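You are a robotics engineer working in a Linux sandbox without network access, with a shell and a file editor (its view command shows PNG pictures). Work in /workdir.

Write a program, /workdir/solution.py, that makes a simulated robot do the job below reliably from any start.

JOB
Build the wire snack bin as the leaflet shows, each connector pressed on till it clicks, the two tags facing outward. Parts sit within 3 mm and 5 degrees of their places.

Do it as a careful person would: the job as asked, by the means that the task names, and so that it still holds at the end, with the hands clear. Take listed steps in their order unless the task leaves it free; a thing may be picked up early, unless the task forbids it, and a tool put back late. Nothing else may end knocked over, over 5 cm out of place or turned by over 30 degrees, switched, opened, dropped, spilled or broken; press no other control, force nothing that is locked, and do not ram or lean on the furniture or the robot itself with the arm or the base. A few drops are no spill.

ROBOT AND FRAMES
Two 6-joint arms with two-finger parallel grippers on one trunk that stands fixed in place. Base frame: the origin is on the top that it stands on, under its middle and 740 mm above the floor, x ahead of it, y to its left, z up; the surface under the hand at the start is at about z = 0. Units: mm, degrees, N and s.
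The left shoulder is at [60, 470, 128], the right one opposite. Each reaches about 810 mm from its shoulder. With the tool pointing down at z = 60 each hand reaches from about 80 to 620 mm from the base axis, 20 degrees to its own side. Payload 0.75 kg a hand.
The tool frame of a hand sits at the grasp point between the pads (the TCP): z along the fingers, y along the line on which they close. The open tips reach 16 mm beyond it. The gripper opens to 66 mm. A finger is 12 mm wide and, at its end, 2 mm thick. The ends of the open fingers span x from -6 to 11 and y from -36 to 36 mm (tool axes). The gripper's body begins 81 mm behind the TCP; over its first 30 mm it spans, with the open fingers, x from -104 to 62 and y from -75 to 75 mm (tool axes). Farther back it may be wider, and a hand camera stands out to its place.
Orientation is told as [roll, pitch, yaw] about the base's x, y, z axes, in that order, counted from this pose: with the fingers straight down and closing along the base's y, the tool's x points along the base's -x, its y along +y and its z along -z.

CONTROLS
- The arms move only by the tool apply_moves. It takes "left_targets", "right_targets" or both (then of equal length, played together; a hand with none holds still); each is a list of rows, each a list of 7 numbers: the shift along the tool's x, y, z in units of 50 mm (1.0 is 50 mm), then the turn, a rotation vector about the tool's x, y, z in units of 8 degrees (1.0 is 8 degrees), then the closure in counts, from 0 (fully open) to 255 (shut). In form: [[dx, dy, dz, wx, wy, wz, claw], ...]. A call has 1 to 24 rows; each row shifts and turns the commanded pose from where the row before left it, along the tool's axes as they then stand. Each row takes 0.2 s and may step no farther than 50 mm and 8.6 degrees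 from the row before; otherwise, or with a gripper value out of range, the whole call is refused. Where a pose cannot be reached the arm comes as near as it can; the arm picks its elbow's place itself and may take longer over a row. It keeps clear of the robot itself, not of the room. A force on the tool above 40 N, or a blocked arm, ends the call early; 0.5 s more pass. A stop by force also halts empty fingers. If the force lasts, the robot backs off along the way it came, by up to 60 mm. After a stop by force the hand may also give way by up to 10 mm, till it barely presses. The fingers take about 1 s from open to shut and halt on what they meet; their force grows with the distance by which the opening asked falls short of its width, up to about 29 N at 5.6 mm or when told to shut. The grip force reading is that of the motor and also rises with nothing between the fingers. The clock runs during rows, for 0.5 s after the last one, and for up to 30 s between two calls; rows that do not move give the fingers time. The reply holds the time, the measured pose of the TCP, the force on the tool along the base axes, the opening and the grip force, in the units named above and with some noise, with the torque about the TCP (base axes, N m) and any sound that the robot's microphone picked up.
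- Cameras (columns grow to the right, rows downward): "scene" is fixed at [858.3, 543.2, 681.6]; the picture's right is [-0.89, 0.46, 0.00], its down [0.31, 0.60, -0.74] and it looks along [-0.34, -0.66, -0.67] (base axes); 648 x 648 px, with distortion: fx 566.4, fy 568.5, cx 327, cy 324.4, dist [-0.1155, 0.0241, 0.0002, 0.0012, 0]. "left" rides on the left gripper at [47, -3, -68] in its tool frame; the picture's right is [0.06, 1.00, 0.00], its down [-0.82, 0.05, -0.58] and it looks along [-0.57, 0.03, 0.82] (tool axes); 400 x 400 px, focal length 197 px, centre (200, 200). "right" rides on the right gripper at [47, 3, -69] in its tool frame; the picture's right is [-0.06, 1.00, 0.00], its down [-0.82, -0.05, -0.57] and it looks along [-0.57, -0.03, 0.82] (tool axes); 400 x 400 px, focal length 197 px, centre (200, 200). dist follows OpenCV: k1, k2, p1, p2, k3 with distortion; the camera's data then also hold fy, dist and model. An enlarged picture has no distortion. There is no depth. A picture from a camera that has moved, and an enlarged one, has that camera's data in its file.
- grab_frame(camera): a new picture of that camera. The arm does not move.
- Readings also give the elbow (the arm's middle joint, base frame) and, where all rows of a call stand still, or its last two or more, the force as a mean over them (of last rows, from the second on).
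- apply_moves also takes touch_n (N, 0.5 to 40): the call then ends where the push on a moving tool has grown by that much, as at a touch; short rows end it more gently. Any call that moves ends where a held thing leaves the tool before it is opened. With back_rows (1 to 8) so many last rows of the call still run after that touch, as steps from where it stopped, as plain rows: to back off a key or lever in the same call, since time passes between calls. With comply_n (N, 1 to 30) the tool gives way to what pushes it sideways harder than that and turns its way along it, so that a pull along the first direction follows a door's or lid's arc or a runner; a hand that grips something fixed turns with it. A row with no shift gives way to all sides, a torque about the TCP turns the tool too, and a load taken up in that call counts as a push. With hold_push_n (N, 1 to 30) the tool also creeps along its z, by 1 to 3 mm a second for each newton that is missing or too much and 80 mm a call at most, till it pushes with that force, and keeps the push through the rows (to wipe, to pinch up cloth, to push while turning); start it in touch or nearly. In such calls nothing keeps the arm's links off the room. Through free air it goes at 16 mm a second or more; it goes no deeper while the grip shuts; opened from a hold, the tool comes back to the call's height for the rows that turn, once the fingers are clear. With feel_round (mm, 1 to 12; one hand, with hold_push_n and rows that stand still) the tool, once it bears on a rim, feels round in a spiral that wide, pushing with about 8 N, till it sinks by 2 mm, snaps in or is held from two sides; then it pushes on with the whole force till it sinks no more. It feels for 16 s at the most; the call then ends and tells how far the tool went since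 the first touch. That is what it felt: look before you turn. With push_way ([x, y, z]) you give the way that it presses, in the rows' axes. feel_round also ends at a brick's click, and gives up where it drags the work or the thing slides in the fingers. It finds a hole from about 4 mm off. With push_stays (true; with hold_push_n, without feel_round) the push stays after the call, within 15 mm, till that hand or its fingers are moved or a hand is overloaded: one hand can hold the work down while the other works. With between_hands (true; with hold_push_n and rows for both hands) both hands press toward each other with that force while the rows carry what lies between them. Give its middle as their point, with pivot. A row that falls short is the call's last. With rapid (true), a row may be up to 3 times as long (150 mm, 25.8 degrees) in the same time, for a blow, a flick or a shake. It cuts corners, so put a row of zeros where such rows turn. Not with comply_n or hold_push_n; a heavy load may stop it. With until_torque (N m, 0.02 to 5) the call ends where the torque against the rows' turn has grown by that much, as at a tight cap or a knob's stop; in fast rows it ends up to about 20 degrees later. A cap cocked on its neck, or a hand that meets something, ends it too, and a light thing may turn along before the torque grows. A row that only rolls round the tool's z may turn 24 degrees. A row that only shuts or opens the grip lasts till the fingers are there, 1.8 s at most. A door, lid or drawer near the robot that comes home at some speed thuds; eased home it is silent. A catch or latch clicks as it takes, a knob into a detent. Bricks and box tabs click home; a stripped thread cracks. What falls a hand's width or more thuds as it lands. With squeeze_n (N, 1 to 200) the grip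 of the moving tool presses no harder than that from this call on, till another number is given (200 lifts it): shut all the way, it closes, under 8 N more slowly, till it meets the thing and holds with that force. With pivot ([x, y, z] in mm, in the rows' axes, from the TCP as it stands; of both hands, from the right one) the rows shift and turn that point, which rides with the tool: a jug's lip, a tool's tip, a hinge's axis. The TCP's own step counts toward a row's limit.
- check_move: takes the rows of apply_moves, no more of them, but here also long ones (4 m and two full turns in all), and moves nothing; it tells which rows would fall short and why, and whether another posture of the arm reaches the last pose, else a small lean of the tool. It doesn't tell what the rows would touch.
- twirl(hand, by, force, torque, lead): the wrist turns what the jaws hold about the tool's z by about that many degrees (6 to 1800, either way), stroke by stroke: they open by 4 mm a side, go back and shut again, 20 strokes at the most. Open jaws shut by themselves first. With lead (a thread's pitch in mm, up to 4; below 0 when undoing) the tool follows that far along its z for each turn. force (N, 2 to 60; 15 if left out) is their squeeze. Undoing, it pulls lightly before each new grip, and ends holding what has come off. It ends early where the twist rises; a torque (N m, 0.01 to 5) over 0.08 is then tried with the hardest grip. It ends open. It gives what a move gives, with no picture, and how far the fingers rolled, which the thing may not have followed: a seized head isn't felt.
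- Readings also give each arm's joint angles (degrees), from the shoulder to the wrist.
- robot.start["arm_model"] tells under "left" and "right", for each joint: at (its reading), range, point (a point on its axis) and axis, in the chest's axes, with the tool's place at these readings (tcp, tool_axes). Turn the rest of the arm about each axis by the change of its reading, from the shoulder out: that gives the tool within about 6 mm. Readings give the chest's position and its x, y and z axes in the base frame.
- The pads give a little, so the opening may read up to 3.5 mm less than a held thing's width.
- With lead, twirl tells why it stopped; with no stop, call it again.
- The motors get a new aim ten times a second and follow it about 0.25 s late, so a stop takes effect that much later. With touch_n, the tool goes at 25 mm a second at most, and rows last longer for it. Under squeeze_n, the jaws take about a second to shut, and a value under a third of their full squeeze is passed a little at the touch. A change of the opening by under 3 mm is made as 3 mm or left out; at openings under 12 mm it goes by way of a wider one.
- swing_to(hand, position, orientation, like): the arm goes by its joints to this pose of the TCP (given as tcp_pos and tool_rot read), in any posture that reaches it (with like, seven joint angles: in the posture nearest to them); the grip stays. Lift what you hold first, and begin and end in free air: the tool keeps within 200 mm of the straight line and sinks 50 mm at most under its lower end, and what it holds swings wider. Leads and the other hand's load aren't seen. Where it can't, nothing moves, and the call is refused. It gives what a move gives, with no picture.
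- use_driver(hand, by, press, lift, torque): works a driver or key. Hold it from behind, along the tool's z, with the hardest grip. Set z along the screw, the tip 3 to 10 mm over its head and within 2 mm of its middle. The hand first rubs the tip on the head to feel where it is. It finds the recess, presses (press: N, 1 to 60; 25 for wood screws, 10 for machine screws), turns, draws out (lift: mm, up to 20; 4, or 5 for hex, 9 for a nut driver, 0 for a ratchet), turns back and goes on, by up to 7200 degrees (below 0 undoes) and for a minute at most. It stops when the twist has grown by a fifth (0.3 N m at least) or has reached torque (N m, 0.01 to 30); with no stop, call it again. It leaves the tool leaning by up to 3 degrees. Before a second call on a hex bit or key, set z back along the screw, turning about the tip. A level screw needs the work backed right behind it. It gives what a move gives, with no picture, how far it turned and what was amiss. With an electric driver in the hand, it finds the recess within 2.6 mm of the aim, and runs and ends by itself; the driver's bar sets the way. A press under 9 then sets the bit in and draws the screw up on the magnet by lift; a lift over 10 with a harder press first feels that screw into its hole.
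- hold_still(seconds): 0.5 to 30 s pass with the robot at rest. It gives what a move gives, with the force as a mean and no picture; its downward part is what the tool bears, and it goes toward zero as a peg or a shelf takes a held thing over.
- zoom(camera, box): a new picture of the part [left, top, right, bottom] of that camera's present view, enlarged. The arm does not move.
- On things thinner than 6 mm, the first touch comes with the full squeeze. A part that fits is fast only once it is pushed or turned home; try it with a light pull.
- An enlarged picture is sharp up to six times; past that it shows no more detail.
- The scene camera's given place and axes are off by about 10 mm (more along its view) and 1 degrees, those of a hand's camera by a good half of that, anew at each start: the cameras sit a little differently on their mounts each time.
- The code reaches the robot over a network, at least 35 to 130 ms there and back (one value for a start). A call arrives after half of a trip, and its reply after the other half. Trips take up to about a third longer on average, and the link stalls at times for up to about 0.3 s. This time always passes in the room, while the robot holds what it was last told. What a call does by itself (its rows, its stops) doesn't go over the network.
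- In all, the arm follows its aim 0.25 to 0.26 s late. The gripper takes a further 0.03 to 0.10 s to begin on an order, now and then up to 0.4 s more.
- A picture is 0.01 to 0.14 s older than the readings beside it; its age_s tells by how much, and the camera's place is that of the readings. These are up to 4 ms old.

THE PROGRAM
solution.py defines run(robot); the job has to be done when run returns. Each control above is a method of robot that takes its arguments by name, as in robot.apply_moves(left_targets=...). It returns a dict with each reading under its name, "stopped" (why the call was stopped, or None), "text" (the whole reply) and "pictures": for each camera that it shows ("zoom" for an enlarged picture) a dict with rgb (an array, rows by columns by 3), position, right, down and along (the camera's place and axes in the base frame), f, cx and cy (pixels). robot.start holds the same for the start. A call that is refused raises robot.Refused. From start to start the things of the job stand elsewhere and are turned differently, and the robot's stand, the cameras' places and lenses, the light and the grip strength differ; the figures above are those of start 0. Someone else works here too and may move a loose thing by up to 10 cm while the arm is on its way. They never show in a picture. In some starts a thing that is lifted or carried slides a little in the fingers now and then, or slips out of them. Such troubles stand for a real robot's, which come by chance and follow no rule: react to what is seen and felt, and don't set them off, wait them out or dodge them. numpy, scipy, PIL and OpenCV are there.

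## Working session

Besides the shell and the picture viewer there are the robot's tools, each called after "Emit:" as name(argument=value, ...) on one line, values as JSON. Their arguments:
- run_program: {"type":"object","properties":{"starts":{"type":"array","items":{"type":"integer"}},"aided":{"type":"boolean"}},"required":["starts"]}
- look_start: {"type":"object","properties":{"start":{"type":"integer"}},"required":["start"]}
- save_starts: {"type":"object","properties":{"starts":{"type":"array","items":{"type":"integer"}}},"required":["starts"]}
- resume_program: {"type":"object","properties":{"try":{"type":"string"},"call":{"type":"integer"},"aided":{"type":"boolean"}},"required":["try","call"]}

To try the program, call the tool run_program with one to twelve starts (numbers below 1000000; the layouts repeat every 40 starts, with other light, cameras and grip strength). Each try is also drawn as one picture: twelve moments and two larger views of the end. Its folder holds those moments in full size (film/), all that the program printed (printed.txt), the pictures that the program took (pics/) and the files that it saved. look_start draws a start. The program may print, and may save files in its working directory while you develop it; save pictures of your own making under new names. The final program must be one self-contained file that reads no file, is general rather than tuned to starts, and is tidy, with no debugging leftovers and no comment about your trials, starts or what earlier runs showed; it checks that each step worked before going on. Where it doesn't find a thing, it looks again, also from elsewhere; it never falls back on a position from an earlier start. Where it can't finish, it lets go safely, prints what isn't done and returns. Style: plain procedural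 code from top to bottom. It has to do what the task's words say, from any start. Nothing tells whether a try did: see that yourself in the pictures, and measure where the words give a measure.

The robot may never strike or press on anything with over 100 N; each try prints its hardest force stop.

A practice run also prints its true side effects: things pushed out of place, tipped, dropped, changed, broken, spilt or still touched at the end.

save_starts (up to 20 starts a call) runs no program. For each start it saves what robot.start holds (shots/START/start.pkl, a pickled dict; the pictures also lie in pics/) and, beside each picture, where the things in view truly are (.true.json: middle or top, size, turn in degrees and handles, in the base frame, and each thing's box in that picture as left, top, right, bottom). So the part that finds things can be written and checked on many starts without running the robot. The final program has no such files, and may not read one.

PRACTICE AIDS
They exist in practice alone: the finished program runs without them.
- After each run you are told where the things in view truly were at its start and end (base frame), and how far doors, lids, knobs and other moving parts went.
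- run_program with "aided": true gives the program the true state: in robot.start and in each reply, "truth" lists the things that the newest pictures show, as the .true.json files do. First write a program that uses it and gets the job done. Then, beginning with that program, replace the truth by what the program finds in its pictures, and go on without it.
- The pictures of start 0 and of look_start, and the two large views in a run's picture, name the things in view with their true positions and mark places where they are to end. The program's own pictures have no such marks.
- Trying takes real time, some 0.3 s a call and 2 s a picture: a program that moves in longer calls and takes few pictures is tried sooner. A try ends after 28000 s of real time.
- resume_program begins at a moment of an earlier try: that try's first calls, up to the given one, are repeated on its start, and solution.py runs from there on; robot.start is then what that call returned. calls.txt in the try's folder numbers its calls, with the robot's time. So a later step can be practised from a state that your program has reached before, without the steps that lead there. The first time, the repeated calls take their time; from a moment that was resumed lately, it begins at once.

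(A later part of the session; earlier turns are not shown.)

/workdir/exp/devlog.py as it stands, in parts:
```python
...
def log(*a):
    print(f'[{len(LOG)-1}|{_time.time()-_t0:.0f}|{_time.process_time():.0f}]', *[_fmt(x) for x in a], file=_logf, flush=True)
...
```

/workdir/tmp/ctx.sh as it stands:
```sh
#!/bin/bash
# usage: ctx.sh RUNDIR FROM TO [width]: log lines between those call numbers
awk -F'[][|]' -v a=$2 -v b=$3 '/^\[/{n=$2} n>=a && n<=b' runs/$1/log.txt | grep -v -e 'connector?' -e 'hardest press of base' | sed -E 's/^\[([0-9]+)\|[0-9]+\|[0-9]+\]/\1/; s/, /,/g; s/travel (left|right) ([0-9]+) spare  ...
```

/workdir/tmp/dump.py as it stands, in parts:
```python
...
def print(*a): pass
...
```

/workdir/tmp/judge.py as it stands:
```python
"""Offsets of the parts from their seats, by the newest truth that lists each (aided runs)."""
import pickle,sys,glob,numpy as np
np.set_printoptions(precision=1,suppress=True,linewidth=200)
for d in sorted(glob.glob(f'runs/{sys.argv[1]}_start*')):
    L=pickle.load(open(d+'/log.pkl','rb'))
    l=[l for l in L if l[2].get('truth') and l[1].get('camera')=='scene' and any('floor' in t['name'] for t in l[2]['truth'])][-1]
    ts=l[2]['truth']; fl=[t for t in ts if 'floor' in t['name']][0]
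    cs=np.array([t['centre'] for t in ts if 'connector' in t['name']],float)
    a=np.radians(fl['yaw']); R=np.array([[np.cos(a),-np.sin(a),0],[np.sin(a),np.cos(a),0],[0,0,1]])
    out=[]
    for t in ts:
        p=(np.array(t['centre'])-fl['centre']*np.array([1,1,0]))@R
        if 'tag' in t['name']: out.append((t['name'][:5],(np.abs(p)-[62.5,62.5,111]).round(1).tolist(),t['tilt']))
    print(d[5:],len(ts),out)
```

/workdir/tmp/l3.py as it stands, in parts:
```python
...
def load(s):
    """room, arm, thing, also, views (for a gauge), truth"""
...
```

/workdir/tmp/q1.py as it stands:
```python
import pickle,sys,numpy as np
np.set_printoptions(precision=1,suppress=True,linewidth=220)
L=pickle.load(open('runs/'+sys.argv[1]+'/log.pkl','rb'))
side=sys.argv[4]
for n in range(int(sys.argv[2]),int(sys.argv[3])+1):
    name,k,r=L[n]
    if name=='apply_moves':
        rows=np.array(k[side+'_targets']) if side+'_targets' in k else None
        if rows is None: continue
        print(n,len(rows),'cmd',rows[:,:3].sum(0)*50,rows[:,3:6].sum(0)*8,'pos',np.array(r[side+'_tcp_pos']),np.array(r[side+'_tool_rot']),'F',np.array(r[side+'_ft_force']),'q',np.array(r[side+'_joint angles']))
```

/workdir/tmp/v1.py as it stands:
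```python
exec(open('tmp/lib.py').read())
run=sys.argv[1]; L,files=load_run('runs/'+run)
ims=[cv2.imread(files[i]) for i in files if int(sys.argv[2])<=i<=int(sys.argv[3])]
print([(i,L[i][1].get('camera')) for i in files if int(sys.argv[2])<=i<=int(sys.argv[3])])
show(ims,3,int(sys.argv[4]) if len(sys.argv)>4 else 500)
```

Emit:
run_program(starts=[68,62,60,61,63,64,65,66,67,69,136,137], aided=true)

```text
start 68: the program ran to its end; ended at 1953 s after 1545 calls; force stops 0; side effects: none; picture: runs/040_start68/film.png
truly, at the start (base frame, mm): wire bin floor middle [478.0, -41.0, 10.0], turned -46.0 degrees; wire grid middle [577.0, -308.0, 67.0], turned 91.0 degrees; wire grid middle [540.0, -309.0, 67.0], turned 91.0 degrees; wire grid middle [503.0, -310.0, 67.0], turned 91.0 degrees; wire grid middle [466.0, -310.0, 67.0], turned 91.0 degrees; wire grid middle [429.0, -311.0, 67.0], turned 91.0 degrees; wire grid middle [392.0, -312.0, 67.0], turned 91.0 degrees; wire grid middle [355.0, -313.0, 67.0], turned 91.0 degrees; sweet tag middle [365.0, 310.0, 20.0], turned 180.0 degrees; salty tag middle [421.0, 385.0, 14.0], turned -71.0 degrees; slotted connector middle [597.0, 225.0, 19.0], turned -147.0 degrees; slotted connector middle [599.0, 306.0, 19.0], turned -75.0 degrees; slotted connector middle [527.0, 282.0, 19.0], turned -12.0 degrees; slotted connector middle [534.0, 221.0, 19.0], turned -20.0 degrees; slotted connector middle [400.0, 240.0, 19.0], turned -20.0 degrees; slotted connector middle [466.0, 368.0, 19.0], turned -132.0 degrees
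truly, at the end (base frame, mm): wire bin floor middle [430.0, -42.0, 10.0], turned -68.0 degrees; wire grid middle [348.0, -7.0, 63.0], turned 112.0 degrees; wire grid middle [396.0, -123.0, 63.0], turned 112.0 degrees; wire grid middle [382.0, 74.0, 63.0], turned 33.0 degrees; wire grid middle [477.0, -158.0, 63.0], turned 22.0 degrees; wire grid middle [430.0, -42.0, 63.0], turned 22.0 degrees; wire grid middle [464.0, 39.0, 63.0], turned 112.0 degrees; wire grid middle [511.0, -77.0, 63.0], turned -146.0 degrees; sweet tag middle [348.0, -8.0, 112.0], turned -67.0 degrees; salty tag middle [395.0, -122.0, 112.0], turned -68.0 degrees; slotted connector middle [325.0, 50.0, 116.0], turned -158.0 degrees; slotted connector middle [535.0, -134.0, 116.0], turned -158.0 degrees; slotted connector middle [419.0, -181.0, 116.0], turned -68.0 degrees; slotted connector middle [441.0, 97.0, 116.0], turned -68.0 degrees; slotted connector middle [488.0, -18.0, 116.0], turned -68.0 degrees; slotted connector middle [372.0, -66.0, 116.0], turned -157.0 degrees
solution.py:2181: UserWarning: Gimbal lock detected. Setting third angle to zero since it is not possible to uniquely determine all angles.
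  step = plan(room, thing, seat)
Setback: no grasp brings the tag to its place.

start 62: the program ran to its end; ended at 1941 s after 1507 calls; force stops 0; side effects: none; picture: runs/040_start62/film.png
truly, at the start (base frame, mm): wire bin floor middle [553.0, 27.0, 10.0], turned -93.0 degrees; wire grid middle [631.0, -220.0, 67.0], turned 103.0 degrees; wire grid middle [595.0, -229.0, 67.0], turned 103.0 degrees; wire grid middle [559.0, -237.0, 67.0], turned 103.0 degrees; wire grid middle [523.0, -246.0, 67.0], turned 103.0 degrees; wire grid middle [487.0, -255.0, 67.0], turned 103.0 degrees; wire grid middle [451.0, -263.0, 67.0], turned 103.0 degrees; wire grid middle [415.0, -272.0, 67.0], turned 103.0 degrees; sweet tag middle [475.0, 367.0, 14.0], turned -116.0 degrees; salty tag middle [475.0, 273.0, 14.0], turned -16.0 degrees; slotted connector middle [387.0, 374.0, 16.0], turned 108.0 degrees; slotted connector middle [629.0, 460.0, 16.0], turned 100.0 degrees; slotted connector middle [555.0, 320.0, 19.0], turned 140.0 degrees; slotted connector middle [565.0, 401.0, 19.0], turned 156.0 degrees; slotted connector middle [485.0, 319.0, 19.0], turned -170.0 degrees; slotted connector middle [496.0, 440.0, 19.0], turned -55.0 degrees
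truly, at the end (base frame, mm): wire bin floor middle [468.0, 5.0, 10.0], turned -95.0 degrees; wire grid middle [411.0, 72.0, 63.0], turned 175.0 degrees; wire grid middle [400.0, -53.0, 63.0], turned 175.0 degrees; wire grid middle [479.0, 129.0, 63.0], turned 175.0 degrees; wire grid middle [457.0, -120.0, 63.0], turned -5.0 degrees; wire grid middle [468.0, 4.0, 63.0], turned 7.0 degrees; wire grid middle [536.0, 61.0, 63.0], turned -95.0 degrees; wire grid middle [525.0, -64.0, 63.0], turned -5.0 degrees; sweet tag middle [411.0, 72.0, 112.0], turned -94.0 degrees; salty tag middle [400.0, -53.0, 112.0], turned -94.0 degrees; slotted connector middle [417.0, 134.0, 116.0], turned 175.0 degrees; slotted connector middle [406.0, 10.0, 116.0], turned -5.0 degrees; slotted connector middle [519.0, -125.0, 116.0], turned 85.0 degrees; slotted connector middle [530.0, -1.0, 116.0], turned 85.0 degrees; slotted connector middle [541.0, 124.0, 116.0], turned -5.0 degrees; slotted connector middle [395.0, -115.0, 116.0], turned -5.0 degrees
Setback: the left arm was stopped: stopped in row 1 (left hand): the held thing left the tool; the commanded pose is now the measured one.
Setback: the connector is not where it should be.
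solution.py:2181: UserWarning: Gimbal lock detected. Setting third angle to zero since it is not possible to uniquely determine all angles.
  step = plan(room, thing, seat)

start 60: the program ran to its end; ended at 3164 s after 1757 calls; force stops 0; side effects: wire top1 on the floor; picture: runs/040_start60/film.png
truly, at the start (base frame, mm): wire bin floor middle [556.0, 57.0, 10.0], turned -114.0 degrees; wire grid middle [652.0, -240.0, 67.0], turned 82.0 degrees; wire grid middle [615.0, -235.0, 67.0], turned 82.0 degrees; wire grid middle [578.0, -230.0, 67.0], turned 82.0 degrees; wire grid middle [542.0, -225.0, 67.0], turned 82.0 degrees; wire grid middle [505.0, -219.0, 67.0], turned 82.0 degrees; wire grid middle [468.0, -214.0, 67.0], turned 82.0 degrees; wire grid middle [432.0, -209.0, 67.0], turned 82.0 degrees; sweet tag middle [427.0, 256.0, 6.0], turned -177.0 degrees; salty tag middle [592.0, 458.0, 6.0], turned 7.0 degrees; slotted connector middle [666.0, 306.0, 16.0], turned -41.0 degrees; slotted connector middle [664.0, 425.0, 16.0], turned 89.0 degrees; slotted connector middle [555.0, 320.0, 19.0], turned 140.0 degrees; slotted connector middle [555.0, 400.0, 19.0], turned 165.0 degrees; slotted connector middle [485.0, 320.0, 19.0], turned -170.0 degrees; slotted connector middle [489.0, 408.0, 19.0], turned 35.0 degrees
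truly, at the end (base frame, mm): wire bin floor middle [550.0, 74.0, 10.0], turned -104.0 degrees; wire grid middle [474.0, 29.0, 63.0], turned -14.0 degrees; wire grid middle [505.0, 150.0, 63.0], turned -6.0 degrees; wire grid middle [519.0, -47.0, 63.0], turned 151.0 degrees; wire grid middle [580.0, 195.0, 63.0], turned 76.0 degrees; wire grid middle [550.0, 74.0, 63.0], turned 166.0 degrees; wire grid middle [595.0, -2.0, 63.0], turned -15.0 degrees; wire grid middle [626.0, 120.0, 63.0], turned -104.0 degrees; sweet tag middle [457.0, 244.0, 6.0], turned 163.0 degrees; salty tag middle [624.0, 455.0, 6.0], turned 45.0 degrees; slotted connector middle [1567.0, 304.0, -730.0], turned -135.0 degrees; slotted connector middle [610.0, 59.0, 116.0], turned 166.0 degrees; slotted connector middle [459.0, -32.0, 116.0], turned 166.0 degrees; slotted connector middle [520.0, 211.0, 116.0], turned 76.0 degrees; slotted connector middle [489.0, 89.0, 116.0], turned -104.0 degrees; slotted connector middle [641.0, 180.0, 116.0], turned 76.0 degrees
solution.py:1361: UserWarning: Gimbal lock detected. Setting third angle to zero since it is not possible to uniquely determine all angles.
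  if place_tag(room, [close], tag, project(close, spot)[0]) > 0.66:
Setback: the connector is not where it should be.
Setback: the connector is not where it should be.
Setback: the floor is not where it should be.
Setback: the floor is not where it should be.
Setback: the floor is not where it should be.
Setback: the left hand meets something.
Setback: a connector is not to be found.
Setback: the connector is not where it should be.
Setback: the connector is not where it should be.
Setback: the connector is not where it should be.
Setback: the connector is not where it should be.
Setback: the connector is not where it should be.
Setback: the connector is not where it should be.
Setback: the floor is not where it should be.
Setback: the floor is not to be seen.
Setback: the floor is not to be seen.

start 61: the program ran to its end; ended at 1781 s after 1368 calls; force stops 0; side effects: none; picture: runs/040_start61/film.png
truly, at the start (base frame, mm): wire bin floor middle [483.0, 18.0, 10.0], turned 75.0 degrees; wire grid middle [595.0, -251.0, 67.0], turned 107.0 degrees; wire grid middle [560.0, -262.0, 67.0], turned 107.0 degrees; wire grid middle [524.0, -272.0, 67.0], turned 107.0 degrees; wire grid middle [489.0, -283.0, 67.0], turned 107.0 degrees; wire grid middle [453.0, -294.0, 67.0], turned 107.0 degrees; wire grid middle [418.0, -304.0, 67.0], turned 107.0 degrees; wire grid middle [382.0, -315.0, 67.0], turned 107.0 degrees; sweet tag middle [368.0, 351.0, 36.0], turned 90.0 degrees; salty tag middle [397.0, 194.0, 6.0], turned -137.0 degrees; slotted connector middle [607.0, 283.0, 16.0], turned -129.0 degrees; slotted connector middle [571.0, 218.0, 19.0], turned 38.0 degrees; slotted connector middle [485.0, 305.0, 19.0], turned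 89.0 degrees; slotted connector middle [501.0, 370.0, 19.0], turned -175.0 degrees; slotted connector middle [504.0, 219.0, 19.0], turned 121.0 degrees; slotted connector middle [426.0, 329.0, 19.0], turned -66.0 degrees
truly, at the end (base frame, mm): wire bin floor middle [493.0, 15.0, 10.0], turned 89.0 degrees; wire grid middle [431.0, 77.0, 63.0], turned 90.0 degrees; wire grid middle [430.0, -48.0, 63.0], turned 90.0 degrees; wire grid middle [494.0, 140.0, 63.0], turned 89.0 degrees; wire grid middle [492.0, -110.0, 63.0], turned -1.0 degrees; wire grid middle [493.0, 15.0, 63.0], turned 179.0 degrees; wire grid middle [556.0, 77.0, 63.0], turned 90.0 degrees; wire grid middle [555.0, -48.0, 63.0], turned 9.0 degrees; sweet tag middle [431.0, 78.0, 112.0], turned -90.0 degrees; salty tag middle [430.0, -47.0, 112.0], turned -91.0 degrees; slotted connector middle [431.0, 15.0, 116.0], turned 179.0 degrees; slotted connector middle [432.0, 140.0, 116.0], turned 90.0 degrees; slotted connector middle [556.0, 14.0, 116.0], turned 0.0 degrees; slotted connector middle [430.0, -110.0, 116.0], turned 89.0 degrees; slotted connector middle [557.0, 139.0, 116.0], turned 180.0 degrees; slotted connector middle [555.0, -111.0, 116.0], turned -91.0 degrees
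Setback: the tag has turned in the fingers.
Setback: the tag has turned in the fingers.
Setback: the tag has turned in the fingers.
Setback: the tag has turned in the fingers.

start 63: the program ran to its end; ended at 1873 s after 1490 calls; force stops 2, the hardest at 50 N; side effects: none; picture: runs/040_start63/film.png
truly, at the start (base frame, mm): wire bin floor middle [549.0, 94.0, 10.0], turned -164.0 degrees; wire grid middle [643.0, -178.0, 67.0], turned 111.0 degrees; wire grid middle [608.0, -192.0, 67.0], turned 111.0 degrees; wire grid middle [574.0, -205.0, 67.0], turned 111.0 degrees; wire grid middle [539.0, -219.0, 67.0], turned 111.0 degrees; wire grid middle [505.0, -232.0, 67.0], turned 111.0 degrees; wire grid middle [470.0, -245.0, 67.0], turned 111.0 degrees; wire grid middle [436.0, -259.0, 67.0], turned 111.0 degrees; sweet tag middle [425.0, 405.0, 36.0], turned 90.0 degrees; salty tag middle [361.0, 274.0, 5.0], turned 143.0 degrees; slotted connector middle [652.0, 321.0, 19.0], turned 32.0 degrees; slotted connector middle [597.0, 259.0, 16.0], turned 95.0 degrees; slotted connector middle [555.0, 320.0, 19.0], turned 140.0 degrees; slotted connector middle [555.0, 400.0, 19.0], turned 165.0 degrees; slotted connector middle [485.0, 320.0, 19.0], turned -170.0 degrees; slotted connector middle [485.0, 400.0, 19.0], turned -145.0 degrees
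truly, at the end (base frame, mm): wire bin floor middle [486.0, 53.0, 10.0], turned -154.0 degrees; wire grid middle [515.0, 136.0, 63.0], turned -154.0 degrees; wire grid middle [402.0, 82.0, 63.0], turned -64.0 degrees; wire grid middle [599.0, 108.0, 63.0], turned 116.0 degrees; wire grid middle [374.0, -2.0, 63.0], turned 116.0 degrees; wire grid middle [486.0, 53.0, 63.0], turned 116.0 degrees; wire grid middle [458.0, -31.0, 63.0], turned -53.0 degrees; wire grid middle [570.0, 24.0, 63.0], turned -52.0 degrees; sweet tag middle [515.0, 137.0, 112.0], turned -155.0 degrees; salty tag middle [403.0, 82.0, 112.0], turned -154.0 degrees; slotted connector middle [571.0, 164.0, 116.0], turned 26.0 degrees; slotted connector middle [402.0, -58.0, 116.0], turned 116.0 degrees; slotted connector middle [347.0, 54.0, 116.0], turned 116.0 degrees; slotted connector middle [459.0, 109.0, 116.0], turned -154.0 degrees; slotted connector middle [626.0, 52.0, 116.0], turned -64.0 degrees; slotted connector middle [514.0, -3.0, 116.0], turned -64.0 degrees
Setback: the floor is not where it should be.
solution.py:2181: UserWarning: Gimbal lock detected. Setting third angle to zero since it is not possible to uniquely determine all angles.
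  step = plan(room, thing, seat)
Setback: the left arm was stopped: stopped in row 2 (left hand): the force on the tool passed its limit at 40 N (the readings are from after the stop); the commanded pose is now the measured one.
Setback: the left hand meets something.
Setback: the left hand meets something.
Setback: the left arm was stopped: stopped in row 1 (left hand): the force on the tool passed its limit at 50 N (the readings are from after the stop); the commanded pose is now the measured one.

start 64: the program ran to its end; ended at 1818 s after 1370 calls; force stops 0; side effects: none; picture: runs/040_start64/film.png
truly, at the start (base frame, mm): wire bin floor middle [476.0, 16.0, 10.0], turned 156.0 degrees; wire grid middle [590.0, -218.0, 67.0], turned 89.0 degrees; wire grid middle [554.0, -217.0, 67.0], turned 89.0 degrees; wire grid middle [517.0, -216.0, 67.0], turned 89.0 degrees; wire grid middle [480.0, -216.0, 67.0], turned 89.0 degrees; wire grid middle [443.0, -215.0, 67.0], turned 89.0 degrees; wire grid middle [406.0, -214.0, 67.0], turned 89.0 degrees; wire grid middle [369.0, -213.0, 67.0], turned 89.0 degrees; sweet tag middle [535.0, 418.0, 10.0], turned 46.0 degrees; salty tag middle [375.0, 265.0, 36.0], turned 90.0 degrees; slotted connector middle [595.0, 249.0, 19.0], turned -127.0 degrees; slotted connector middle [612.0, 342.0, 16.0], turned 17.0 degrees; slotted connector middle [493.0, 224.0, 19.0], turned -152.0 degrees; slotted connector middle [522.0, 285.0, 19.0], turned 87.0 degrees; slotted connector middle [426.0, 210.0, 16.0], turned -171.0 degrees; slotted connector middle [444.0, 391.0, 19.0], turned -153.0 degrees
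truly, at the end (base frame, mm): wire bin floor middle [449.0, 26.0, 10.0], turned 175.0 degrees; wire grid middle [517.0, 82.0, 63.0], turned 175.0 degrees; wire grid middle [392.0, 94.0, 63.0], turned -96.0 degrees; wire grid middle [573.0, 14.0, 63.0], turned 85.0 degrees; wire grid middle [324.0, 37.0, 63.0], turned 85.0 degrees; wire grid middle [449.0, 26.0, 63.0], turned 85.0 degrees; wire grid middle [505.0, -42.0, 63.0], turned 86.0 degrees; wire grid middle [380.0, -31.0, 63.0], turned -5.0 degrees; sweet tag middle [517.0, 82.0, 112.0], turned 175.0 degrees; salty tag middle [392.0, 94.0, 112.0], turned 175.0 degrees; slotted connector middle [330.0, 100.0, 116.0], turned 174.0 degrees; slotted connector middle [455.0, 88.0, 116.0], turned -5.0 degrees; slotted connector middle [318.0, -25.0, 116.0], turned -95.0 degrees; slotted connector middle [567.0, -48.0, 116.0], turned -95.0 degrees; slotted connector middle [579.0, 76.0, 116.0], turned -95.0 degrees; slotted connector middle [443.0, -37.0, 116.0], turned -5.0 degrees
Setback: the grid is not where it should be.
Setback: the grid has turned in the fingers.
Setback: the connector is not where it should be.
Setback: the tag is not where it should be.

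start 65: the program ran to its end; ended at 1749 s after 1324 calls; force stops 0; side effects: none; picture: runs/040_start65/film.png
truly, at the start (base frame, mm): wire bin floor middle [513.0, 47.0, 10.0], turned -15.0 degrees; wire grid middle [605.0, -168.0, 67.0], turned 88.0 degrees; wire grid middle [568.0, -167.0, 67.0], turned 88.0 degrees; wire grid middle [531.0, -165.0, 67.0], turned 88.0 degrees; wire grid middle [494.0, -164.0, 67.0], turned 88.0 degrees; wire grid middle [457.0, -163.0, 67.0], turned 88.0 degrees; wire grid middle [420.0, -161.0, 67.0], turned 88.0 degrees; wire grid middle [383.0, -160.0, 67.0], turned 88.0 degrees; sweet tag middle [391.0, 415.0, 21.0], turned 178.0 degrees; salty tag middle [439.0, 449.0, 14.0], turned 8.0 degrees; slotted connector middle [601.0, 388.0, 19.0], turned -98.0 degrees; slotted connector middle [572.0, 442.0, 19.0], turned 96.0 degrees; slotted connector middle [510.0, 380.0, 19.0], turned 142.0 degrees; slotted connector middle [507.0, 460.0, 19.0], turned 167.0 degrees; slotted connector middle [449.0, 347.0, 19.0], turned 14.0 degrees; slotted connector middle [435.0, 504.0, 19.0], turned 49.0 degrees
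truly, at the end (base frame, mm): wire bin floor middle [465.0, 42.0, 10.0], turned 7.0 degrees; wire grid middle [519.0, 112.0, 63.0], turned -173.0 degrees; wire grid middle [395.0, 97.0, 63.0], turned -173.0 degrees; wire grid middle [589.0, 57.0, 63.0], turned 97.0 degrees; wire grid middle [341.0, 27.0, 63.0], turned 97.0 degrees; wire grid middle [465.0, 42.0, 63.0], turned 97.0 degrees; wire grid middle [534.0, -12.0, 63.0], turned -77.0 degrees; wire grid middle [410.0, -27.0, 63.0], turned 7.0 degrees; sweet tag middle [517.0, 112.0, 112.0], turned -173.0 degrees; salty tag middle [395.0, 97.0, 112.0], turned -174.0 degrees; slotted connector middle [457.0, 104.0, 116.0], turned -83.0 degrees; slotted connector middle [581.0, 119.0, 116.0], turned 97.0 degrees; slotted connector middle [596.0, -5.0, 116.0], turned 7.0 degrees; slotted connector middle [333.0, 89.0, 116.0], turned 98.0 degrees; slotted connector middle [472.0, -20.0, 116.0], turned -174.0 degrees; slotted connector middle [348.0, -35.0, 116.0], turned -83.0 degrees
Setback: the tag is not where it should be.

start 66: the program ran to its end; ended at 1516 s after 1181 calls; force stops 0; side effects: none; picture: runs/040_start66/film.png
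truly, at the start (base frame, mm): wire bin floor middle [483.0, 14.0, 10.0], turned 176.0 degrees; wire grid middle [606.0, -304.0, 67.0], turned 87.0 degrees; wire grid middle [569.0, -302.0, 67.0], turned 87.0 degrees; wire grid middle [532.0, -301.0, 67.0], turned 87.0 degrees; wire grid middle [495.0, -299.0, 67.0], turned 87.0 degrees; wire grid middle [458.0, -297.0, 67.0], turned 87.0 degrees; wire grid middle [421.0, -295.0, 67.0], turned 87.0 degrees; wire grid middle [384.0, -294.0, 67.0], turned 87.0 degrees; sweet tag middle [427.0, 321.0, 14.0], turned -35.0 degrees; salty tag middle [375.0, 265.0, 36.0], turned 90.0 degrees; slotted connector middle [575.0, 270.0, 19.0], turned 90.0 degrees; slotted connector middle [604.0, 322.0, 19.0], turned 93.0 degrees; slotted connector middle [505.0, 225.0, 19.0], turned 116.0 degrees; slotted connector middle [503.0, 299.0, 19.0], turned -104.0 degrees; slotted connector middle [511.0, 374.0, 19.0], turned 62.0 degrees; slotted connector middle [437.0, 235.0, 19.0], turned -83.0 degrees
truly, at the end (base frame, mm): wire bin floor middle [453.0, -5.0, 10.0], turned 175.0 degrees; wire grid middle [385.0, -61.0, 63.0], turned 85.0 degrees; wire grid middle [510.0, -72.0, 63.0], turned 85.0 degrees; wire grid middle [329.0, 7.0, 63.0], turned 85.0 degrees; wire grid middle [578.0, -17.0, 63.0], turned -5.0 degrees; wire grid middle [453.0, -5.0, 63.0], turned 93.0 degrees; wire grid middle [397.0, 64.0, 63.0], turned 91.0 degrees; wire grid middle [522.0, 52.0, 63.0], turned 175.0 degrees; sweet tag middle [386.0, -61.0, 112.0], turned -5.0 degrees; salty tag middle [509.0, -72.0, 112.0], turned -5.0 degrees; slotted connector middle [459.0, 58.0, 116.0], turned 85.0 degrees; slotted connector middle [335.0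, 69.0, 116.0], turned 85.0 degrees; slotted connector middle [323.0, -55.0, 116.0], turned 175.0 degrees; slotted connector middle [584.0, 46.0, 116.0], turned 175.0 degrees; slotted connector middle [448.0, -67.0, 116.0], turned 85.0 degrees; slotted connector middle [572.0, -78.0, 116.0], turned -95.0 degrees

start 67: the program ran to its end; ended at 1834 s after 1383 calls; force stops 0; side effects: none; picture: runs/040_start67/film.png
truly, at the start (base frame, mm): wire bin floor middle [543.0, 48.0, 10.0], turned -172.0 degrees; wire grid middle [653.0, -212.0, 67.0], turned 91.0 degrees; wire grid middle [616.0, -213.0, 67.0], turned 91.0 degrees; wire grid middle [579.0, -213.0, 67.0], turned 91.0 degrees; wire grid middle [542.0, -214.0, 67.0], turned 91.0 degrees; wire grid middle [505.0, -214.0, 67.0], turned 91.0 degrees; wire grid middle [468.0, -215.0, 67.0], turned 91.0 degrees; wire grid middle [431.0, -216.0, 67.0], turned 91.0 degrees; sweet tag middle [425.0, 405.0, 36.0], turned 90.0 degrees; salty tag middle [452.0, 309.0, 14.0], turned 90.0 degrees; slotted connector middle [631.0, 372.0, 19.0], turned -2.0 degrees; slotted connector middle [630.0, 449.0, 19.0], turned -162.0 degrees; slotted connector middle [563.0, 301.0, 19.0], turned 17.0 degrees; slotted connector middle [581.0, 383.0, 19.0], turned 180.0 degrees; slotted connector middle [498.0, 279.0, 19.0], turned -90.0 degrees; slotted connector middle [479.0, 459.0, 16.0], turned 147.0 degrees
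truly, at the end (base frame, mm): wire bin floor middle [511.0, 66.0, 10.0], turned -159.0 degrees; wire grid middle [547.0, 146.0, 63.0], turned 111.0 degrees; wire grid middle [430.0, 102.0, 63.0], turned -159.0 degrees; wire grid middle [628.0, 109.0, 63.0], turned 111.0 degrees; wire grid middle [394.0, 21.0, 63.0], turned -58.0 degrees; wire grid middle [511.0, 65.0, 63.0], turned -58.0 degrees; wire grid middle [591.0, 29.0, 63.0], turned -57.0 degrees; wire grid middle [474.0, -15.0, 63.0], turned -70.0 degrees; sweet tag middle [548.0, 146.0, 112.0], turned -160.0 degrees; salty tag middle [432.0, 103.0, 112.0], turned -160.0 degrees; slotted connector middle [489.0, 124.0, 116.0], turned 20.0 degrees; slotted connector middle [606.0, 168.0, 116.0], turned -159.0 degrees; slotted connector middle [416.0, -37.0, 116.0], turned -160.0 degrees; slotted connector middle [650.0, 51.0, 116.0], turned 111.0 degrees; slotted connector middle [533.0, 7.0, 116.0], turned 111.0 degrees; slotted connector middle [372.0, 80.0, 116.0], turned 21.0 degrees
solution.py:2181: UserWarning: Gimbal lock detected. Setting third angle to zero since it is not possible to uniquely determine all angles.
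  step = plan(room, thing, seat)

start 69: the program ran to its end; ended at 1864 s after 1455 calls; force stops 0; side effects: none; picture: runs/040_start69/film.png
truly, at the start (base frame, mm): wire bin floor middle [513.0, 43.0, 10.0], turned -123.0 degrees; wire grid middle [640.0, -239.0, 67.0], turned 91.0 degrees; wire grid middle [603.0, -239.0, 67.0], turned 91.0 degrees; wire grid middle [566.0, -239.0, 67.0], turned 91.0 degrees; wire grid middle [529.0, -240.0, 67.0], turned 91.0 degrees; wire grid middle [492.0, -240.0, 67.0], turned 91.0 degrees; wire grid middle [455.0, -241.0, 67.0], turned 91.0 degrees; wire grid middle [418.0, -241.0, 67.0], turned 91.0 degrees; sweet tag middle [567.0, 336.0, 14.0], turned -85.0 degrees; salty tag middle [425.0, 315.0, 36.0], turned 90.0 degrees; slotted connector middle [485.0, 460.0, 16.0], turned 90.0 degrees; slotted connector middle [662.0, 377.0, 16.0], turned 105.0 degrees; slotted connector middle [556.0, 263.0, 17.0], turned 78.0 degrees; slotted connector middle [555.0, 400.0, 19.0], turned 165.0 degrees; slotted connector middle [485.0, 320.0, 19.0], turned -170.0 degrees; slotted connector middle [485.0, 400.0, 19.0], turned -145.0 degrees
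truly, at the end (base frame, mm): wire bin floor middle [483.0, 64.0, 10.0], turned -99.0 degrees; wire grid middle [431.0, 135.0, 63.0], turned 171.0 degrees; wire grid middle [411.0, 12.0, 63.0], turned -9.0 degrees; wire grid middle [503.0, 187.0, 63.0], turned 171.0 degrees; wire grid middle [463.0, -60.0, 63.0], turned -99.0 degrees; wire grid middle [483.0, 64.0, 63.0], turned 80.0 degrees; wire grid middle [555.0, 115.0, 63.0], turned 81.0 degrees; wire grid middle [535.0, -8.0, 63.0], turned -9.0 degrees; sweet tag middle [431.0, 135.0, 112.0], turned -99.0 degrees; salty tag middle [411.0, 12.0, 112.0], turned -100.0 degrees; slotted connector middle [421.0, 74.0, 116.0], turned -10.0 degrees; slotted connector middle [565.0, 177.0, 116.0], turned 81.0 degrees; slotted connector middle [441.0, 197.0, 116.0], turned 170.0 degrees; slotted connector middle [545.0, 54.0, 116.0], turned 171.0 degrees; slotted connector middle [401.0, -50.0, 116.0], turned 171.0 degrees; slotted connector middle [525.0, -70.0, 116.0], turned 81.0 degrees
Setback: the grid does not go onto its seat.
solution.py:2181: UserWarning: Gimbal lock detected. Setting third angle to zero since it is not possible to uniquely determine all angles.
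  step = plan(room, thing, seat)

start 136: the program ran to its end; ended at 1503 s after 1220 calls; force stops 0; side effects: none; picture: runs/040_start136/film.png
truly, at the start (base frame, mm): wire bin floor middle [507.0, 86.0, 10.0], turned 171.0 degrees; wire grid middle [641.0, -168.0, 67.0], turned 99.0 degrees; wire grid middle [605.0, -174.0, 67.0], turned 99.0 degrees; wire grid middle [568.0, -180.0, 67.0], turned 99.0 degrees; wire grid middle [532.0, -185.0, 67.0], turned 99.0 degrees; wire grid middle [495.0, -191.0, 67.0], turned 99.0 degrees; wire grid middle [459.0, -197.0, 67.0], turned 99.0 degrees; wire grid middle [422.0, -203.0, 67.0], turned 99.0 degrees; sweet tag middle [425.0, 405.0, 36.0], turned 90.0 degrees; salty tag middle [425.0, 315.0, 36.0], turned 90.0 degrees; slotted connector middle [559.0, 460.0, 16.0], turned 179.0 degrees; slotted connector middle [627.0, 435.0, 19.0], turned 19.0 degrees; slotted connector middle [563.0, 299.0, 19.0], turned -102.0 degrees; slotted connector middle [555.0, 400.0, 19.0], turned 165.0 degrees; slotted connector middle [483.0, 297.0, 19.0], turned -71.0 degrees; slotted connector middle [475.0, 393.0, 19.0], turned -151.0 degrees
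truly, at the end (base frame, mm): wire bin floor middle [491.0, 123.0, 10.0], turned -178.0 degrees; wire grid middle [552.0, 188.0, 63.0], turned 92.0 degrees; wire grid middle [427.0, 184.0, 63.0], turned 2.0 degrees; wire grid middle [616.0, 127.0, 63.0], turned 92.0 degrees; wire grid middle [366.0, 119.0, 63.0], turned -178.0 degrees; wire grid middle [491.0, 123.0, 63.0], turned -88.0 degrees; wire grid middle [556.0, 63.0, 63.0], turned -178.0 degrees; wire grid middle [431.0, 59.0, 63.0], turned -76.0 degrees; sweet tag middle [550.0, 188.0, 112.0], turned -179.0 degrees; salty tag middle [426.0, 184.0, 112.0], turned -178.0 degrees; slotted connector middle [489.0, 186.0, 116.0], turned -88.0 degrees; slotted connector middle [614.0, 190.0, 116.0], turned 2.0 degrees; slotted connector middle [364.0, 182.0, 116.0], turned -89.0 degrees; slotted connector middle [493.0, 61.0, 116.0], turned 92.0 degrees; slotted connector middle [618.0, 65.0, 116.0], turned 2.0 degrees; slotted connector middle [368.0, 57.0, 116.0], turned -178.0 degrees
Setback: the connector is not where it should be.

start 137: the program ran to its end; ended at 1724 s after 1371 calls; force stops 0; side effects: none; picture: runs/040_start137/film.png
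truly, at the start (base frame, mm): wire bin floor middle [499.0, 43.0, 10.0], turned -122.0 degrees; wire grid middle [652.0, -249.0, 67.0], turned 90.0 degrees; wire grid middle [615.0, -250.0, 67.0], turned 90.0 degrees; wire grid middle [578.0, -250.0, 67.0], turned 90.0 degrees; wire grid middle [541.0, -250.0, 67.0], turned 90.0 degrees; wire grid middle [504.0, -250.0, 67.0], turned 90.0 degrees; wire grid middle [467.0, -250.0, 67.0], turned 90.0 degrees; wire grid middle [430.0, -250.0, 67.0], turned 90.0 degrees; sweet tag middle [458.0, 411.0, 14.0], turned 95.0 degrees; salty tag middle [425.0, 315.0, 36.0], turned 90.0 degrees; slotted connector middle [649.0, 281.0, 19.0], turned -21.0 degrees; slotted connector middle [654.0, 365.0, 19.0], turned 98.0 degrees; slotted connector middle [555.0, 320.0, 19.0], turned 140.0 degrees; slotted connector middle [564.0, 422.0, 19.0], turned -153.0 degrees; slotted connector middle [487.0, 340.0, 19.0], turned -81.0 degrees; slotted connector middle [503.0, 400.0, 19.0], turned -69.0 degrees
truly, at the end (base frame, mm): wire bin floor middle [492.0, 37.0, 10.0], turned -98.0 degrees; wire grid middle [438.0, 107.0, 63.0], turned -7.0 degrees; wire grid middle [421.0, -17.0, 63.0], turned -7.0 degrees; wire grid middle [508.0, 160.0, 63.0], turned 172.0 degrees; wire grid middle [475.0, -87.0, 63.0], turned -8.0 degrees; wire grid middle [492.0, 37.0, 63.0], turned 173.0 degrees; wire grid middle [562.0, 90.0, 63.0], turned 83.0 degrees; wire grid middle [545.0, -34.0, 63.0], turned 5.0 degrees; sweet tag middle [438.0, 105.0, 112.0], turned -97.0 degrees; salty tag middle [422.0, -16.0, 112.0], turned -98.0 degrees; slotted connector middle [446.0, 169.0, 116.0], turned -8.0 degrees; slotted connector middle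 [570.0, 152.0, 116.0], turned 82.0 degrees; slotted connector middle [554.0, 28.0, 116.0], turned 82.0 degrees; slotted connector middle [537.0, -96.0, 116.0], turned 82.0 degrees; slotted connector middle [430.0, 45.0, 116.0], turned -8.0 degrees; slotted connector middle [413.0, -79.0, 116.0], turned -97.0 degrees
```

```bash
cd /workdir; python3 tmp/judge.py 040 | cut -c1-120; grep -H "SETBACK" runs/040_*/log.txt | cut -c10-120; grep -n "thud\|FORGET" runs/040_start60/log.txt | cut -c1-140 | head -20
```

```text
040_start136 16 [('sweet', [-1.3, 0.4, 1.0], 0), ('salty', [0.3, 0.7, 1.0], 0)]
040_start137 16 [('sweet', [-2.7, 0.4, 1.0], 0), ('salty', [-0.3, -0.6, 1.0], 0)]
040_start60 16 [('sweet', [88.6, 40.5, -105.0], 93), ('salty', [320.8, -29.5, -105.0], 91)]
040_start61 16 [('sweet', [-0.6, 0.6, 1.0], 0), ('salty', [0.6, -0.6, 1.0], 0)]
040_start62 16 [('sweet', [-0.7, 0.1, 1.0], 0), ('salty', [1.2, 0.2, 1.0], 0)]
040_start63 16 [('sweet', [0.4, 0.3, 1.0], 0), ('salty', [-0.6, -0.1, 1.0], 0)]
040_start64 16 [('sweet', [0.4, -0.8, 1.0], 0), ('salty', [0.2, 0.3, 1.0], 0)]
040_start65 16 [('sweet', [-2.4, 0.6, 1.0], 0), ('salty', [0.3, 0.6, 1.0], 0)]
040_start66 16 [('sweet', [-0.6, -0.9, 1.0], 0), ('salty', [-0.9, -0.6, 1.0], 0)]
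040_start67 16 [('sweet', [0.7, -1.1, 1.0], 0), ('salty', [-2.0, 0.4, 1.0], 0)]
040_start68 16 [('sweet', [-0.3, 0.8, 1.0], 0), ('salty', [-1.4, -0.1, 1.0], 0)]
040_start69 16 [('sweet', [-0.5, -0.0, 1.0], 0), ('salty', [0.1, 0.5, 1.0], 0)]
start136/log.txt:[1030|1999|89] SETBACK the connector is not where it should be 
start60/log.txt:[867|2079|146] SETBACK the connector is not where it should be 
start60/log.txt:[981|2296|165] SETBACK the connector is not where it should be 
start60/log.txt:[1172|2795|271] SETBACK the floor is not where it should be 
start60/log.txt:[1271|3131|321] SETBACK the floor is not where it should be 
start60/log.txt:[1352|3440|373] SETBACK the floor is not where it should be 
start60/log.txt:[1394|3625|417] SETBACK the left hand meets something 
start60/log.txt:[1558|4109|541] SETBACK a connector is not to be found 
start60/log.txt:[1576|4182|573] SETBACK the connector is not where it should be 
start60/log.txt:[1612|4331|636] SETBACK the connector is not where it should be 
start60/log.txt:[1626|4407|672] SETBACK the connector is not where it should be 
start60/log.txt:[1655|4544|723] SETBACK the connector is not where it should be 
start60/log.txt:[1672|4639|763] SETBACK the connector is not where it should be 
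start60/log.txt:[1698|4785|825] SETBACK the connector is not where it should be 
start60/log.txt:[1721|4910|877] SETBACK the floor is not where it should be 
start60/log.txt:[1738|4956|885] SETBACK the floor is not to be seen 
start60/log.txt:[1755|5014|892] SETBACK the floor is not to be seen 
start61/log.txt:[1164|2417|105] SETBACK the tag has turned in the fingers 
start61/log.txt:[1179|2474|109] SETBACK the tag has turned in the fingers 
start61/log.txt:[1200|2541|118] SETBACK the tag has turned in the fingers 
start61/log.txt:[1215|2587|123] SETBACK the tag has turned in the fingers 
start62/log.txt:[190|592|66] SETBACK the left arm was stopped: stopped in row 1 (left hand): the held thing lef
start62/log.txt:[1011|2214|134] SETBACK the connector is not where it should be 
start63/log.txt:[69|316|46] SETBACK the floor is not where it should be 
start63/log.txt:[1170|2326|103] SETBACK the left arm was stopped: stopped in row 2 (left hand): the force on th
start63/log.txt:[1199|2363|107] SETBACK the left hand meets something 
start63/log.txt:[1229|2404|111] SETBACK the left hand meets something 
start63/log.txt:[1264|2453|117] SETBACK the left arm was stopped: stopped in row 1 (left hand): the force on th
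start64/log.txt:[223|633|66] SETBACK the grid is not where it should be 
start64/log.txt:[252|739|86] SETBACK the grid has turned in the fingers 
start64/log.txt:[1149|2484|139] SETBACK the connector is not where it should be 
start64/log.txt:[1284|2753|169] SETBACK the tag is not where it should be 
start65/log.txt:[1246|2595|123] SETBACK the tag is not where it should be 
start68/log.txt:[1447|2839|204] SETBACK no grasp brings the tag to its place 
start69/log.txt:[495|1183|78] SETBACK the grid does not go onto its seat 
527:[864|2075|146]   TEXT apply_moves ['heard: thud']
541:[880|2101|149] FORGET tag [433.0, 261.5, 8.0, -94.9, -4.3, -178.0]
547:[888|2115|149] FORGET connector [494.1, 316.7, 22.2, -2.2, -9.6, 11.4]
552:[893|2120|149] FORGET connector [672.2, 310.2, 14.0, 4.1, -17.6, 160.6]
557:[898|2125|150] FORGET connector [668.4, 428.3, 15.5, 26.0, 0.4, 89.9]
612:[981|2296|165] FORGET connector [572.8, 319.2, 12.0, 18.1, -11.3, 144.8]
949:[1288|3169|323] FORGET connector [644.9, 153.9, 17.5, 13.5, 11.7, -33.9]
1039:[1370|3479|375] FORGET connector [609.3, 38.8, 24.5, -15.4, -7.0, -20.4]
1092:[1415|3662|419] FORGET connector [544.5, 355.6, 18.0, 29.8, -17.7, 105.9]
1100:[1428|3677|420] FORGET connector [775.8, 158.6, 15.0, -159.5, -13.0, -156.3]
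1327:[1576|4182|573] FORGET connector [812.6, 82.9, 12.8, -2.8, -1.2, -16.6]
1418:[1612|4331|636] FORGET connector [1038.3, -86.0, 20.5, -124.4, -29.3, -9.9]
1477:[1626|4407|672] FORGET connector [1258.5, -80.8, 14.6, -90.0, 20.7, 15.7]
1559:[1655|4544|723] FORGET connector [740.4, 571.5, 8.4, 3.0, 2.6, 41.0]
1646:[1672|4639|763] FORGET connector [816.7, 678.3, -0.4, 2.0, 0.9, 5.6]
1781:[1698|4785|825] FORGET connector [347.1, -182.8, 20.1, -58.8, -34.4, -70.4]
```

```bash
cd /workdir; tmp/ctx.sh 040_start60 815 868 210 | grep -v "flips"; python3 tmp/q1.py 040_start60 850 866 left | cut -c1-190
```

```text
817   seen floor 446 0.95 [548.0,102.5,-1.7,-0.1,0.3,-114.7] ['off',[5.0,5.5,-11.7],'yaw',-114.69,-115.0,'tilt',0.35,0]
817   trials 1 [[58.5,145,0.9]] grip change [-0.4,-0.0,-0.1,0.2,0.5,-0.5] [[-0.1,0.1,0.1],[3.0,5.4,2.7],[0.1,0.7,1.9]]
817   seen connector 145 0.9 [656.1,189.4,136.5,0.3,0.5,-25.1] ['off',[4.1,4.4,-1.5],'yaw',-25.14,66.0,'tilt',0.59,1]
828   twist 0 0.36
831   seen floor 457 0.92 [547.9,102.4,-1.4,-0.3,0.3,-114.6] ['off',[4.9,5.4,-11.4],'yaw',-114.61,-115.0,'tilt',0.42,0]
831   trials 1 [[53.5,137,0.89]] grip change [-0.2,-0.0,-0.0,-0.4,0.1,-0.7] [[-0.1,0.1,0.0],[1.6,4.7,2.9],[0.2,0.6,2.6]]
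831   seen connector 137 0.89 [657.0,190.0,120.3,-0.1,0.4,-25.1] ['off',[4.0,5.0,-1.7],'yaw',-25.13,66.0,'tilt',0.4,1]
831   lowered [-0.3,-0.3,5.3] 0.68
838   seen floor 527 0.94 [548.5,103.0,-1.4,-0.1,0.5,-114.4] ['off',[5.5,6.0,-11.4],'yaw',-114.41,-115.0,'tilt',0.48,0]
838   seated connector 202 0.93 [0.6,0.0,0.2] 1.07 ['off',[4.7,5.6,-1.5],'yaw',-114.62,65.0,'tilt',0.97,0]
838 travel right 1 6.56 [350.0,-500.0,290.0,-180.0,40.0,-112.0]
841 travel left 2 6.27 [643.9,189.8,175.2,179.4,41.9,155.2]
845   seen floor 410 0.96 [547.8,101.9,-1.1,0.1,-0.0,-114.8] ['off',[4.8,4.9,-11.1],'yaw',-114.8,-115.0,'tilt',0.07,0]
845   seated connector 181 0.8 [0.5,0.2,0.5] 1.35 ['off',[4.8,4.8,-1.5],'yaw',-114.93,65.0,'tilt',1.29,0]
855   push 10 [-1.6,0.5,9.6] [-0.2,-0.5,-2.2]
856   push 14 [-2.8,0.8,14.2] [0.3,-0.8,-1.8]
857   TEXT apply_moves ['heard: snap']
857   push 17 [2.6,-1.8,19.0] [0.0,-0.7,-0.8]
859 CHECKPOINT connector
859   vantage 186 2.35 2.35
859 travel left 2 13.57 [397.3,422.3,80.3,-123.8,15.0,-166.2]
863   inspected connector True [490.3,322.3,18.3,-1.0,-0.9,9.5] ['off',[5.3,2.3,-0.7],'yaw',9.52,-170.0,'tilt',1.36,0]
863 plan connector cost 1.76 of 5 [[490.3,322.3,18.3,-1.0,-0.9,9.5],['left',290,[-1.8,1.8,12.7,180.0,15.0,135.0]],[490.9,128.4,121.1,-0.1,-0.0,-24.8]]
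863 STEP pick connector left
863 travel left 1 0.15 [477.6,331.4,74.0,-179.9,16.4,144.5]
864   TEXT apply_moves ['heard: thud']
867   seen connector 222 0.19 [494.1,316.7,22.2,-2.2,-9.6,11.4] ['off',[-36.9,11.7,3.2],'yaw',11.37,-169.0,'tilt',9.87,0]
867 SETBACK the connector is not where it should be 
867 CHECKPOINT setback
867 travel left 1 7.72 [350.0,500.0,290.0,180.0,40.0,112.0]
850 2 cmd [4.5 0.2 3.1] [0.2 0.5 0.3] pos [642.1 190.8 151.6] [ -4.4 -41.3 -20.3] F [-0.8  0.1  1.1] q [25.3 33.8  0.  64.5  1.7 40.3  2.4]
851 2 cmd [2.5 0.7 1.8] [-0.1  0.1 -0.2] pos [641.9 190.6 148.8] [ -4.4 -41.4 -20.3] F [ 0.3 -1.1  0.9] q [25.3 33.8  0.  65.   1.8 39.7  2.3]
852 2 cmd [2.5 1.2 2. ] [-0.1  0.2 -0.2] pos [641.7 191.7 145.9] [ -4.4 -41.1 -19.9] F [-1.3  0.2  0.1] q [25.3 34.   0.  65.2  1.3 39.6  3. ]
853 2 cmd [ 2.  -0.   2.4] [ 0.2 -0.   0.3] pos [642.2 191.4 144.1] [ -4.2 -41.4 -20.5] F [ 0.1 -0.4  3.4] q [25.2 34.   0.  65.6  1.7 38.9  2.2]
854 2 cmd [ 2.4 -0.9  1.9] [-0.   0.2 -0.3] pos [642.5 191.3 143.9] [ -4.7 -41.5 -20.2] F [1.7 0.1 5.9] q [25.2 34.   0.  65.8  2.1 38.6  2. ]
855 3 cmd [8.9 1.8 6.5] [-0.4  1.6 -0.1] pos [641.8 191.9 143.3] [ -4.3 -41.3 -20.1] F [-1.7  1.2  9.5] q [25.3 34.   0.  65.8  1.4 38.8  2.8]
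856 3 cmd [10.4  0.4  7.1] [ 0.   1.8 -0. ] pos [641.4 192.1 143. ] [ -4.2 -40.9 -20.3] F [-2.8  2.3 14. ] q [25.3 34.1  0.  65.5  1.5 39.4  2.6]
857 3 cmd [ 7.1 -0.1  4.7] [ 0.1  1.  -0.1] pos [641.7 192.1 142.1] [ -5.  -40.9 -19.8] F [ 2.6 -2.2 19. ] q [25.1 34.1  0.  65.6  2.4 39.2  2.1]
858 3 cmd [-36.   -2.3 -31.4] [ 0.6 -5.6  0.1] pos [641.7 192.2 143.2] [ -5.1 -40.9 -19.7] F [ 2.1 -1.3  0.5] q [25.  34.1  0.  65.4  2.5 39.4  2. ]
859 3 cmd [-30.   -3.8 -34.7] [ 0.3 -1.   0.2] pos [640.7 193.2 177.1] [ -4.9 -40.7 -19.8] F [ 0.2  0.7 -2.1] q [25.  33.   0.  60.7  2.1 45.4  2.5]
860 20 cmd [ 274.8  182.4 -114.2] [ 38.4   5.8 -36.7] pos [402.5 423.9  90.2] [-58.6 -15.   17.1] F [ 2.6  1.3 -1.8] q [-22.2   6.6   0.  133.   71.9  65.1 -62. ]
861 8 cmd [0. 0. 0.] [0. 0. 0.] pos [402.3 423.8  90.4] [-58.7 -14.8  17.2] F [1.7 0.3 0.1] q [-22.2   6.6   0.  133.1  71.9  65.1 -61.9]
864 11 cmd [-78.8 -27.8  63.1] [-44.1  22.8  36.8] pos [471.  328.3  76. ] [ -3.4 -16.3 -31.9] F [-2.9  1.  -0.7] q [ 15.4  11.8   0.  106.5  10.6  47.6 -23.1]
```

```bash
cd /workdir; tmp/ctx.sh 040_start60 867 905 170 | grep -v "flips\|seated\|travel" | head -24; python3 - <<'E'
import pickle,numpy as np
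L=pickle.load(open('runs/040_start60/log.pkl','rb'))
for n in (845,863,865,866,867,871,872,873):
    t=L[n][2].get('truth')
    if t and L[n][2]['pictures']: print(n,L[n][1].get('camera'),round(L[n][2].get('time',0)),[(x['name'][:9],np.round(x['centre']).astype(int).tolist()) for x in t if 'grid' not in x['name'] and x['centre'][2]<100])
E
python3 tmp/v1.py 040_start60 862 867 500
```

```text
867   seen connector 222 0.19 [494.1,316.7,22.2,-2.2,-9.6,11.4] ['off',[-36.9,11.7,3.2],'yaw',11.37,-169.0,'tilt',9.87,0]
867 SETBACK the connector is not where it should be 
867 CHECKPOINT setback
871 search floor scene 5 587.39 0.95 [549.8,102.4,1.5,0.0,0.6,-114.9]
872 search board scene 5 4.3 0.22 [635.5,-66.9,-0.2,-0.1,0.2,-178.0]
875   seen floor 2074 0.87 [549.2,100.3,2.0,0.3,-0.1,-114.7] ['off',[5.2,3.3,-8.0],'yaw',-114.74,-115.0,'tilt',0.28,0]
876   vantage 139 3.7 3.7
880 FORGET tag [433.0,261.5,8.0,-94.9,-4.3,-178.0]
882   there? connector 57 0.54 [546.7,318.8,10.3,3.5,2.7,-20.8]
883   there? connector 84 0.29 [489.2,313.4,21.6,-3.1,-16.5,11.5]
883   vantage 194 2.13 2.13
888   there? connector 234 0.24 [500.5,314.0,17.1,-2.0,-6.8,12.7]
888 FORGET connector [494.1,316.7,22.2,-2.2,-9.6,11.4]
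889   there? connector 61 0.0 [672.2,310.2,14.0,4.1,-17.6,160.6]
889   vantage 135 2.5 2.5
893   there? connector 177 0.14 [680.9,306.6,17.6,4.3,-13.5,160.3]
893 FORGET connector [672.2,310.2,14.0,4.1,-17.6,160.6]
894   there? connector 70 0.13 [666.7,440.8,16.2,22.4,3.0,90.8]
894   vantage 201 2.63 2.54
898   there? connector 183 0.22 [671.7,434.7,7.8,22.8,0.3,85.4]
898 FORGET connector [668.4,428.3,15.5,26.0,0.4,89.9]
903 tag? sweet [[1.06,[460.9,249.8,8.5,-96.7,-3.3,164.0]],[0.98,[459.3,247.4,6.5,88.8,-3.1,163.9]],[0.91,[461.2,250.8,10.5,99.3,7.1,-13.3]]]
904   vantage 177 2.18 2.18
845 right 0 [('wire bin ', [543, 97, 10]), ('sweet tag', [427, 256, 6]), ('salty tag', [592, 458, 6]), ('slotted c', [666, 306, 16]), ('slotted c', [664, 425, 16]), ('slotted c', [555, 320, 19]), ('slotted c', [485, 320, 19])]
863 scene 0 [('wire bin ', [544, 97, 10]), ('sweet tag', [427, 256, 6]), ('salty tag', [592, 458, 6]), ('slotted c', [666, 306, 16]), ('slotted c', [664, 425, 16]), ('slotted c', [555, 320, 19]), ('slotted c', [485, 320, 19])]
865 left 0 [('wire bin ', [544, 97, 10]), ('sweet tag', [455, 244, 6]), ('salty tag', [622, 455, 6]), ('slotted c', [1135, 301, -718]), ('slotted c', [706, 415, 16]), ('slotted c', [601, 306, 19]), ('slotted c', [531, 305, 19])]
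866 scene 0 [('wire bin ', [544, 97, 10]), ('sweet tag', [455, 244, 6]), ('salty tag', [622, 455, 6]), ('slotted c', [1252, 303, -710]), ('slotted c', [706, 415, 16]), ('slotted c', [601, 306, 19]), ('slotted c', [531, 305, 19])]
867 right 0 [('wire bin ', [544, 97, 10]), ('sweet tag', [455, 244, 6]), ('salty tag', [622, 455, 6]), ('slotted c', [1375, 305, -706]), ('slotted c', [706, 415, 16]), ('slotted c', [601, 306, 19]), ('slotted c', [531, 305, 19])]
871 scene 0 [('wire bin ', [544, 97, 10]), ('sweet tag', [455, 244, 6]), ('salty tag', [622, 455, 6]), ('slotted c', [1567, 304, -730]), ('slotted c', [706, 415, 16]), ('slotted c', [601, 306, 19]), ('slotted c', [531, 305, 19])]
872 scene 0 [('wire bin ', [544, 97, 10]), ('sweet tag', [455, 244, 6]), ('salty tag', [622, 455, 6]), ('slotted c', [1567, 304, -730]), ('slotted c', [706, 415, 16]), ('slotted c', [601, 306, 19]), ('slotted c', [531, 305, 19])]
873 left 0 [('wire bin ', [544, 97, 10]), ('sweet tag', [455, 244, 6]), ('salty tag', [622, 455, 6]), ('slotted c', [1567, 304, -730]), ('slotted c', [706, 415, 16]), ('slotted c', [601, 306, 19]), ('slotted c', [531, 305, 19])]
[(862, 'left'), (863, 'scene'), (865, 'left'), (866, 'scene'), (867, 'right')]
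```

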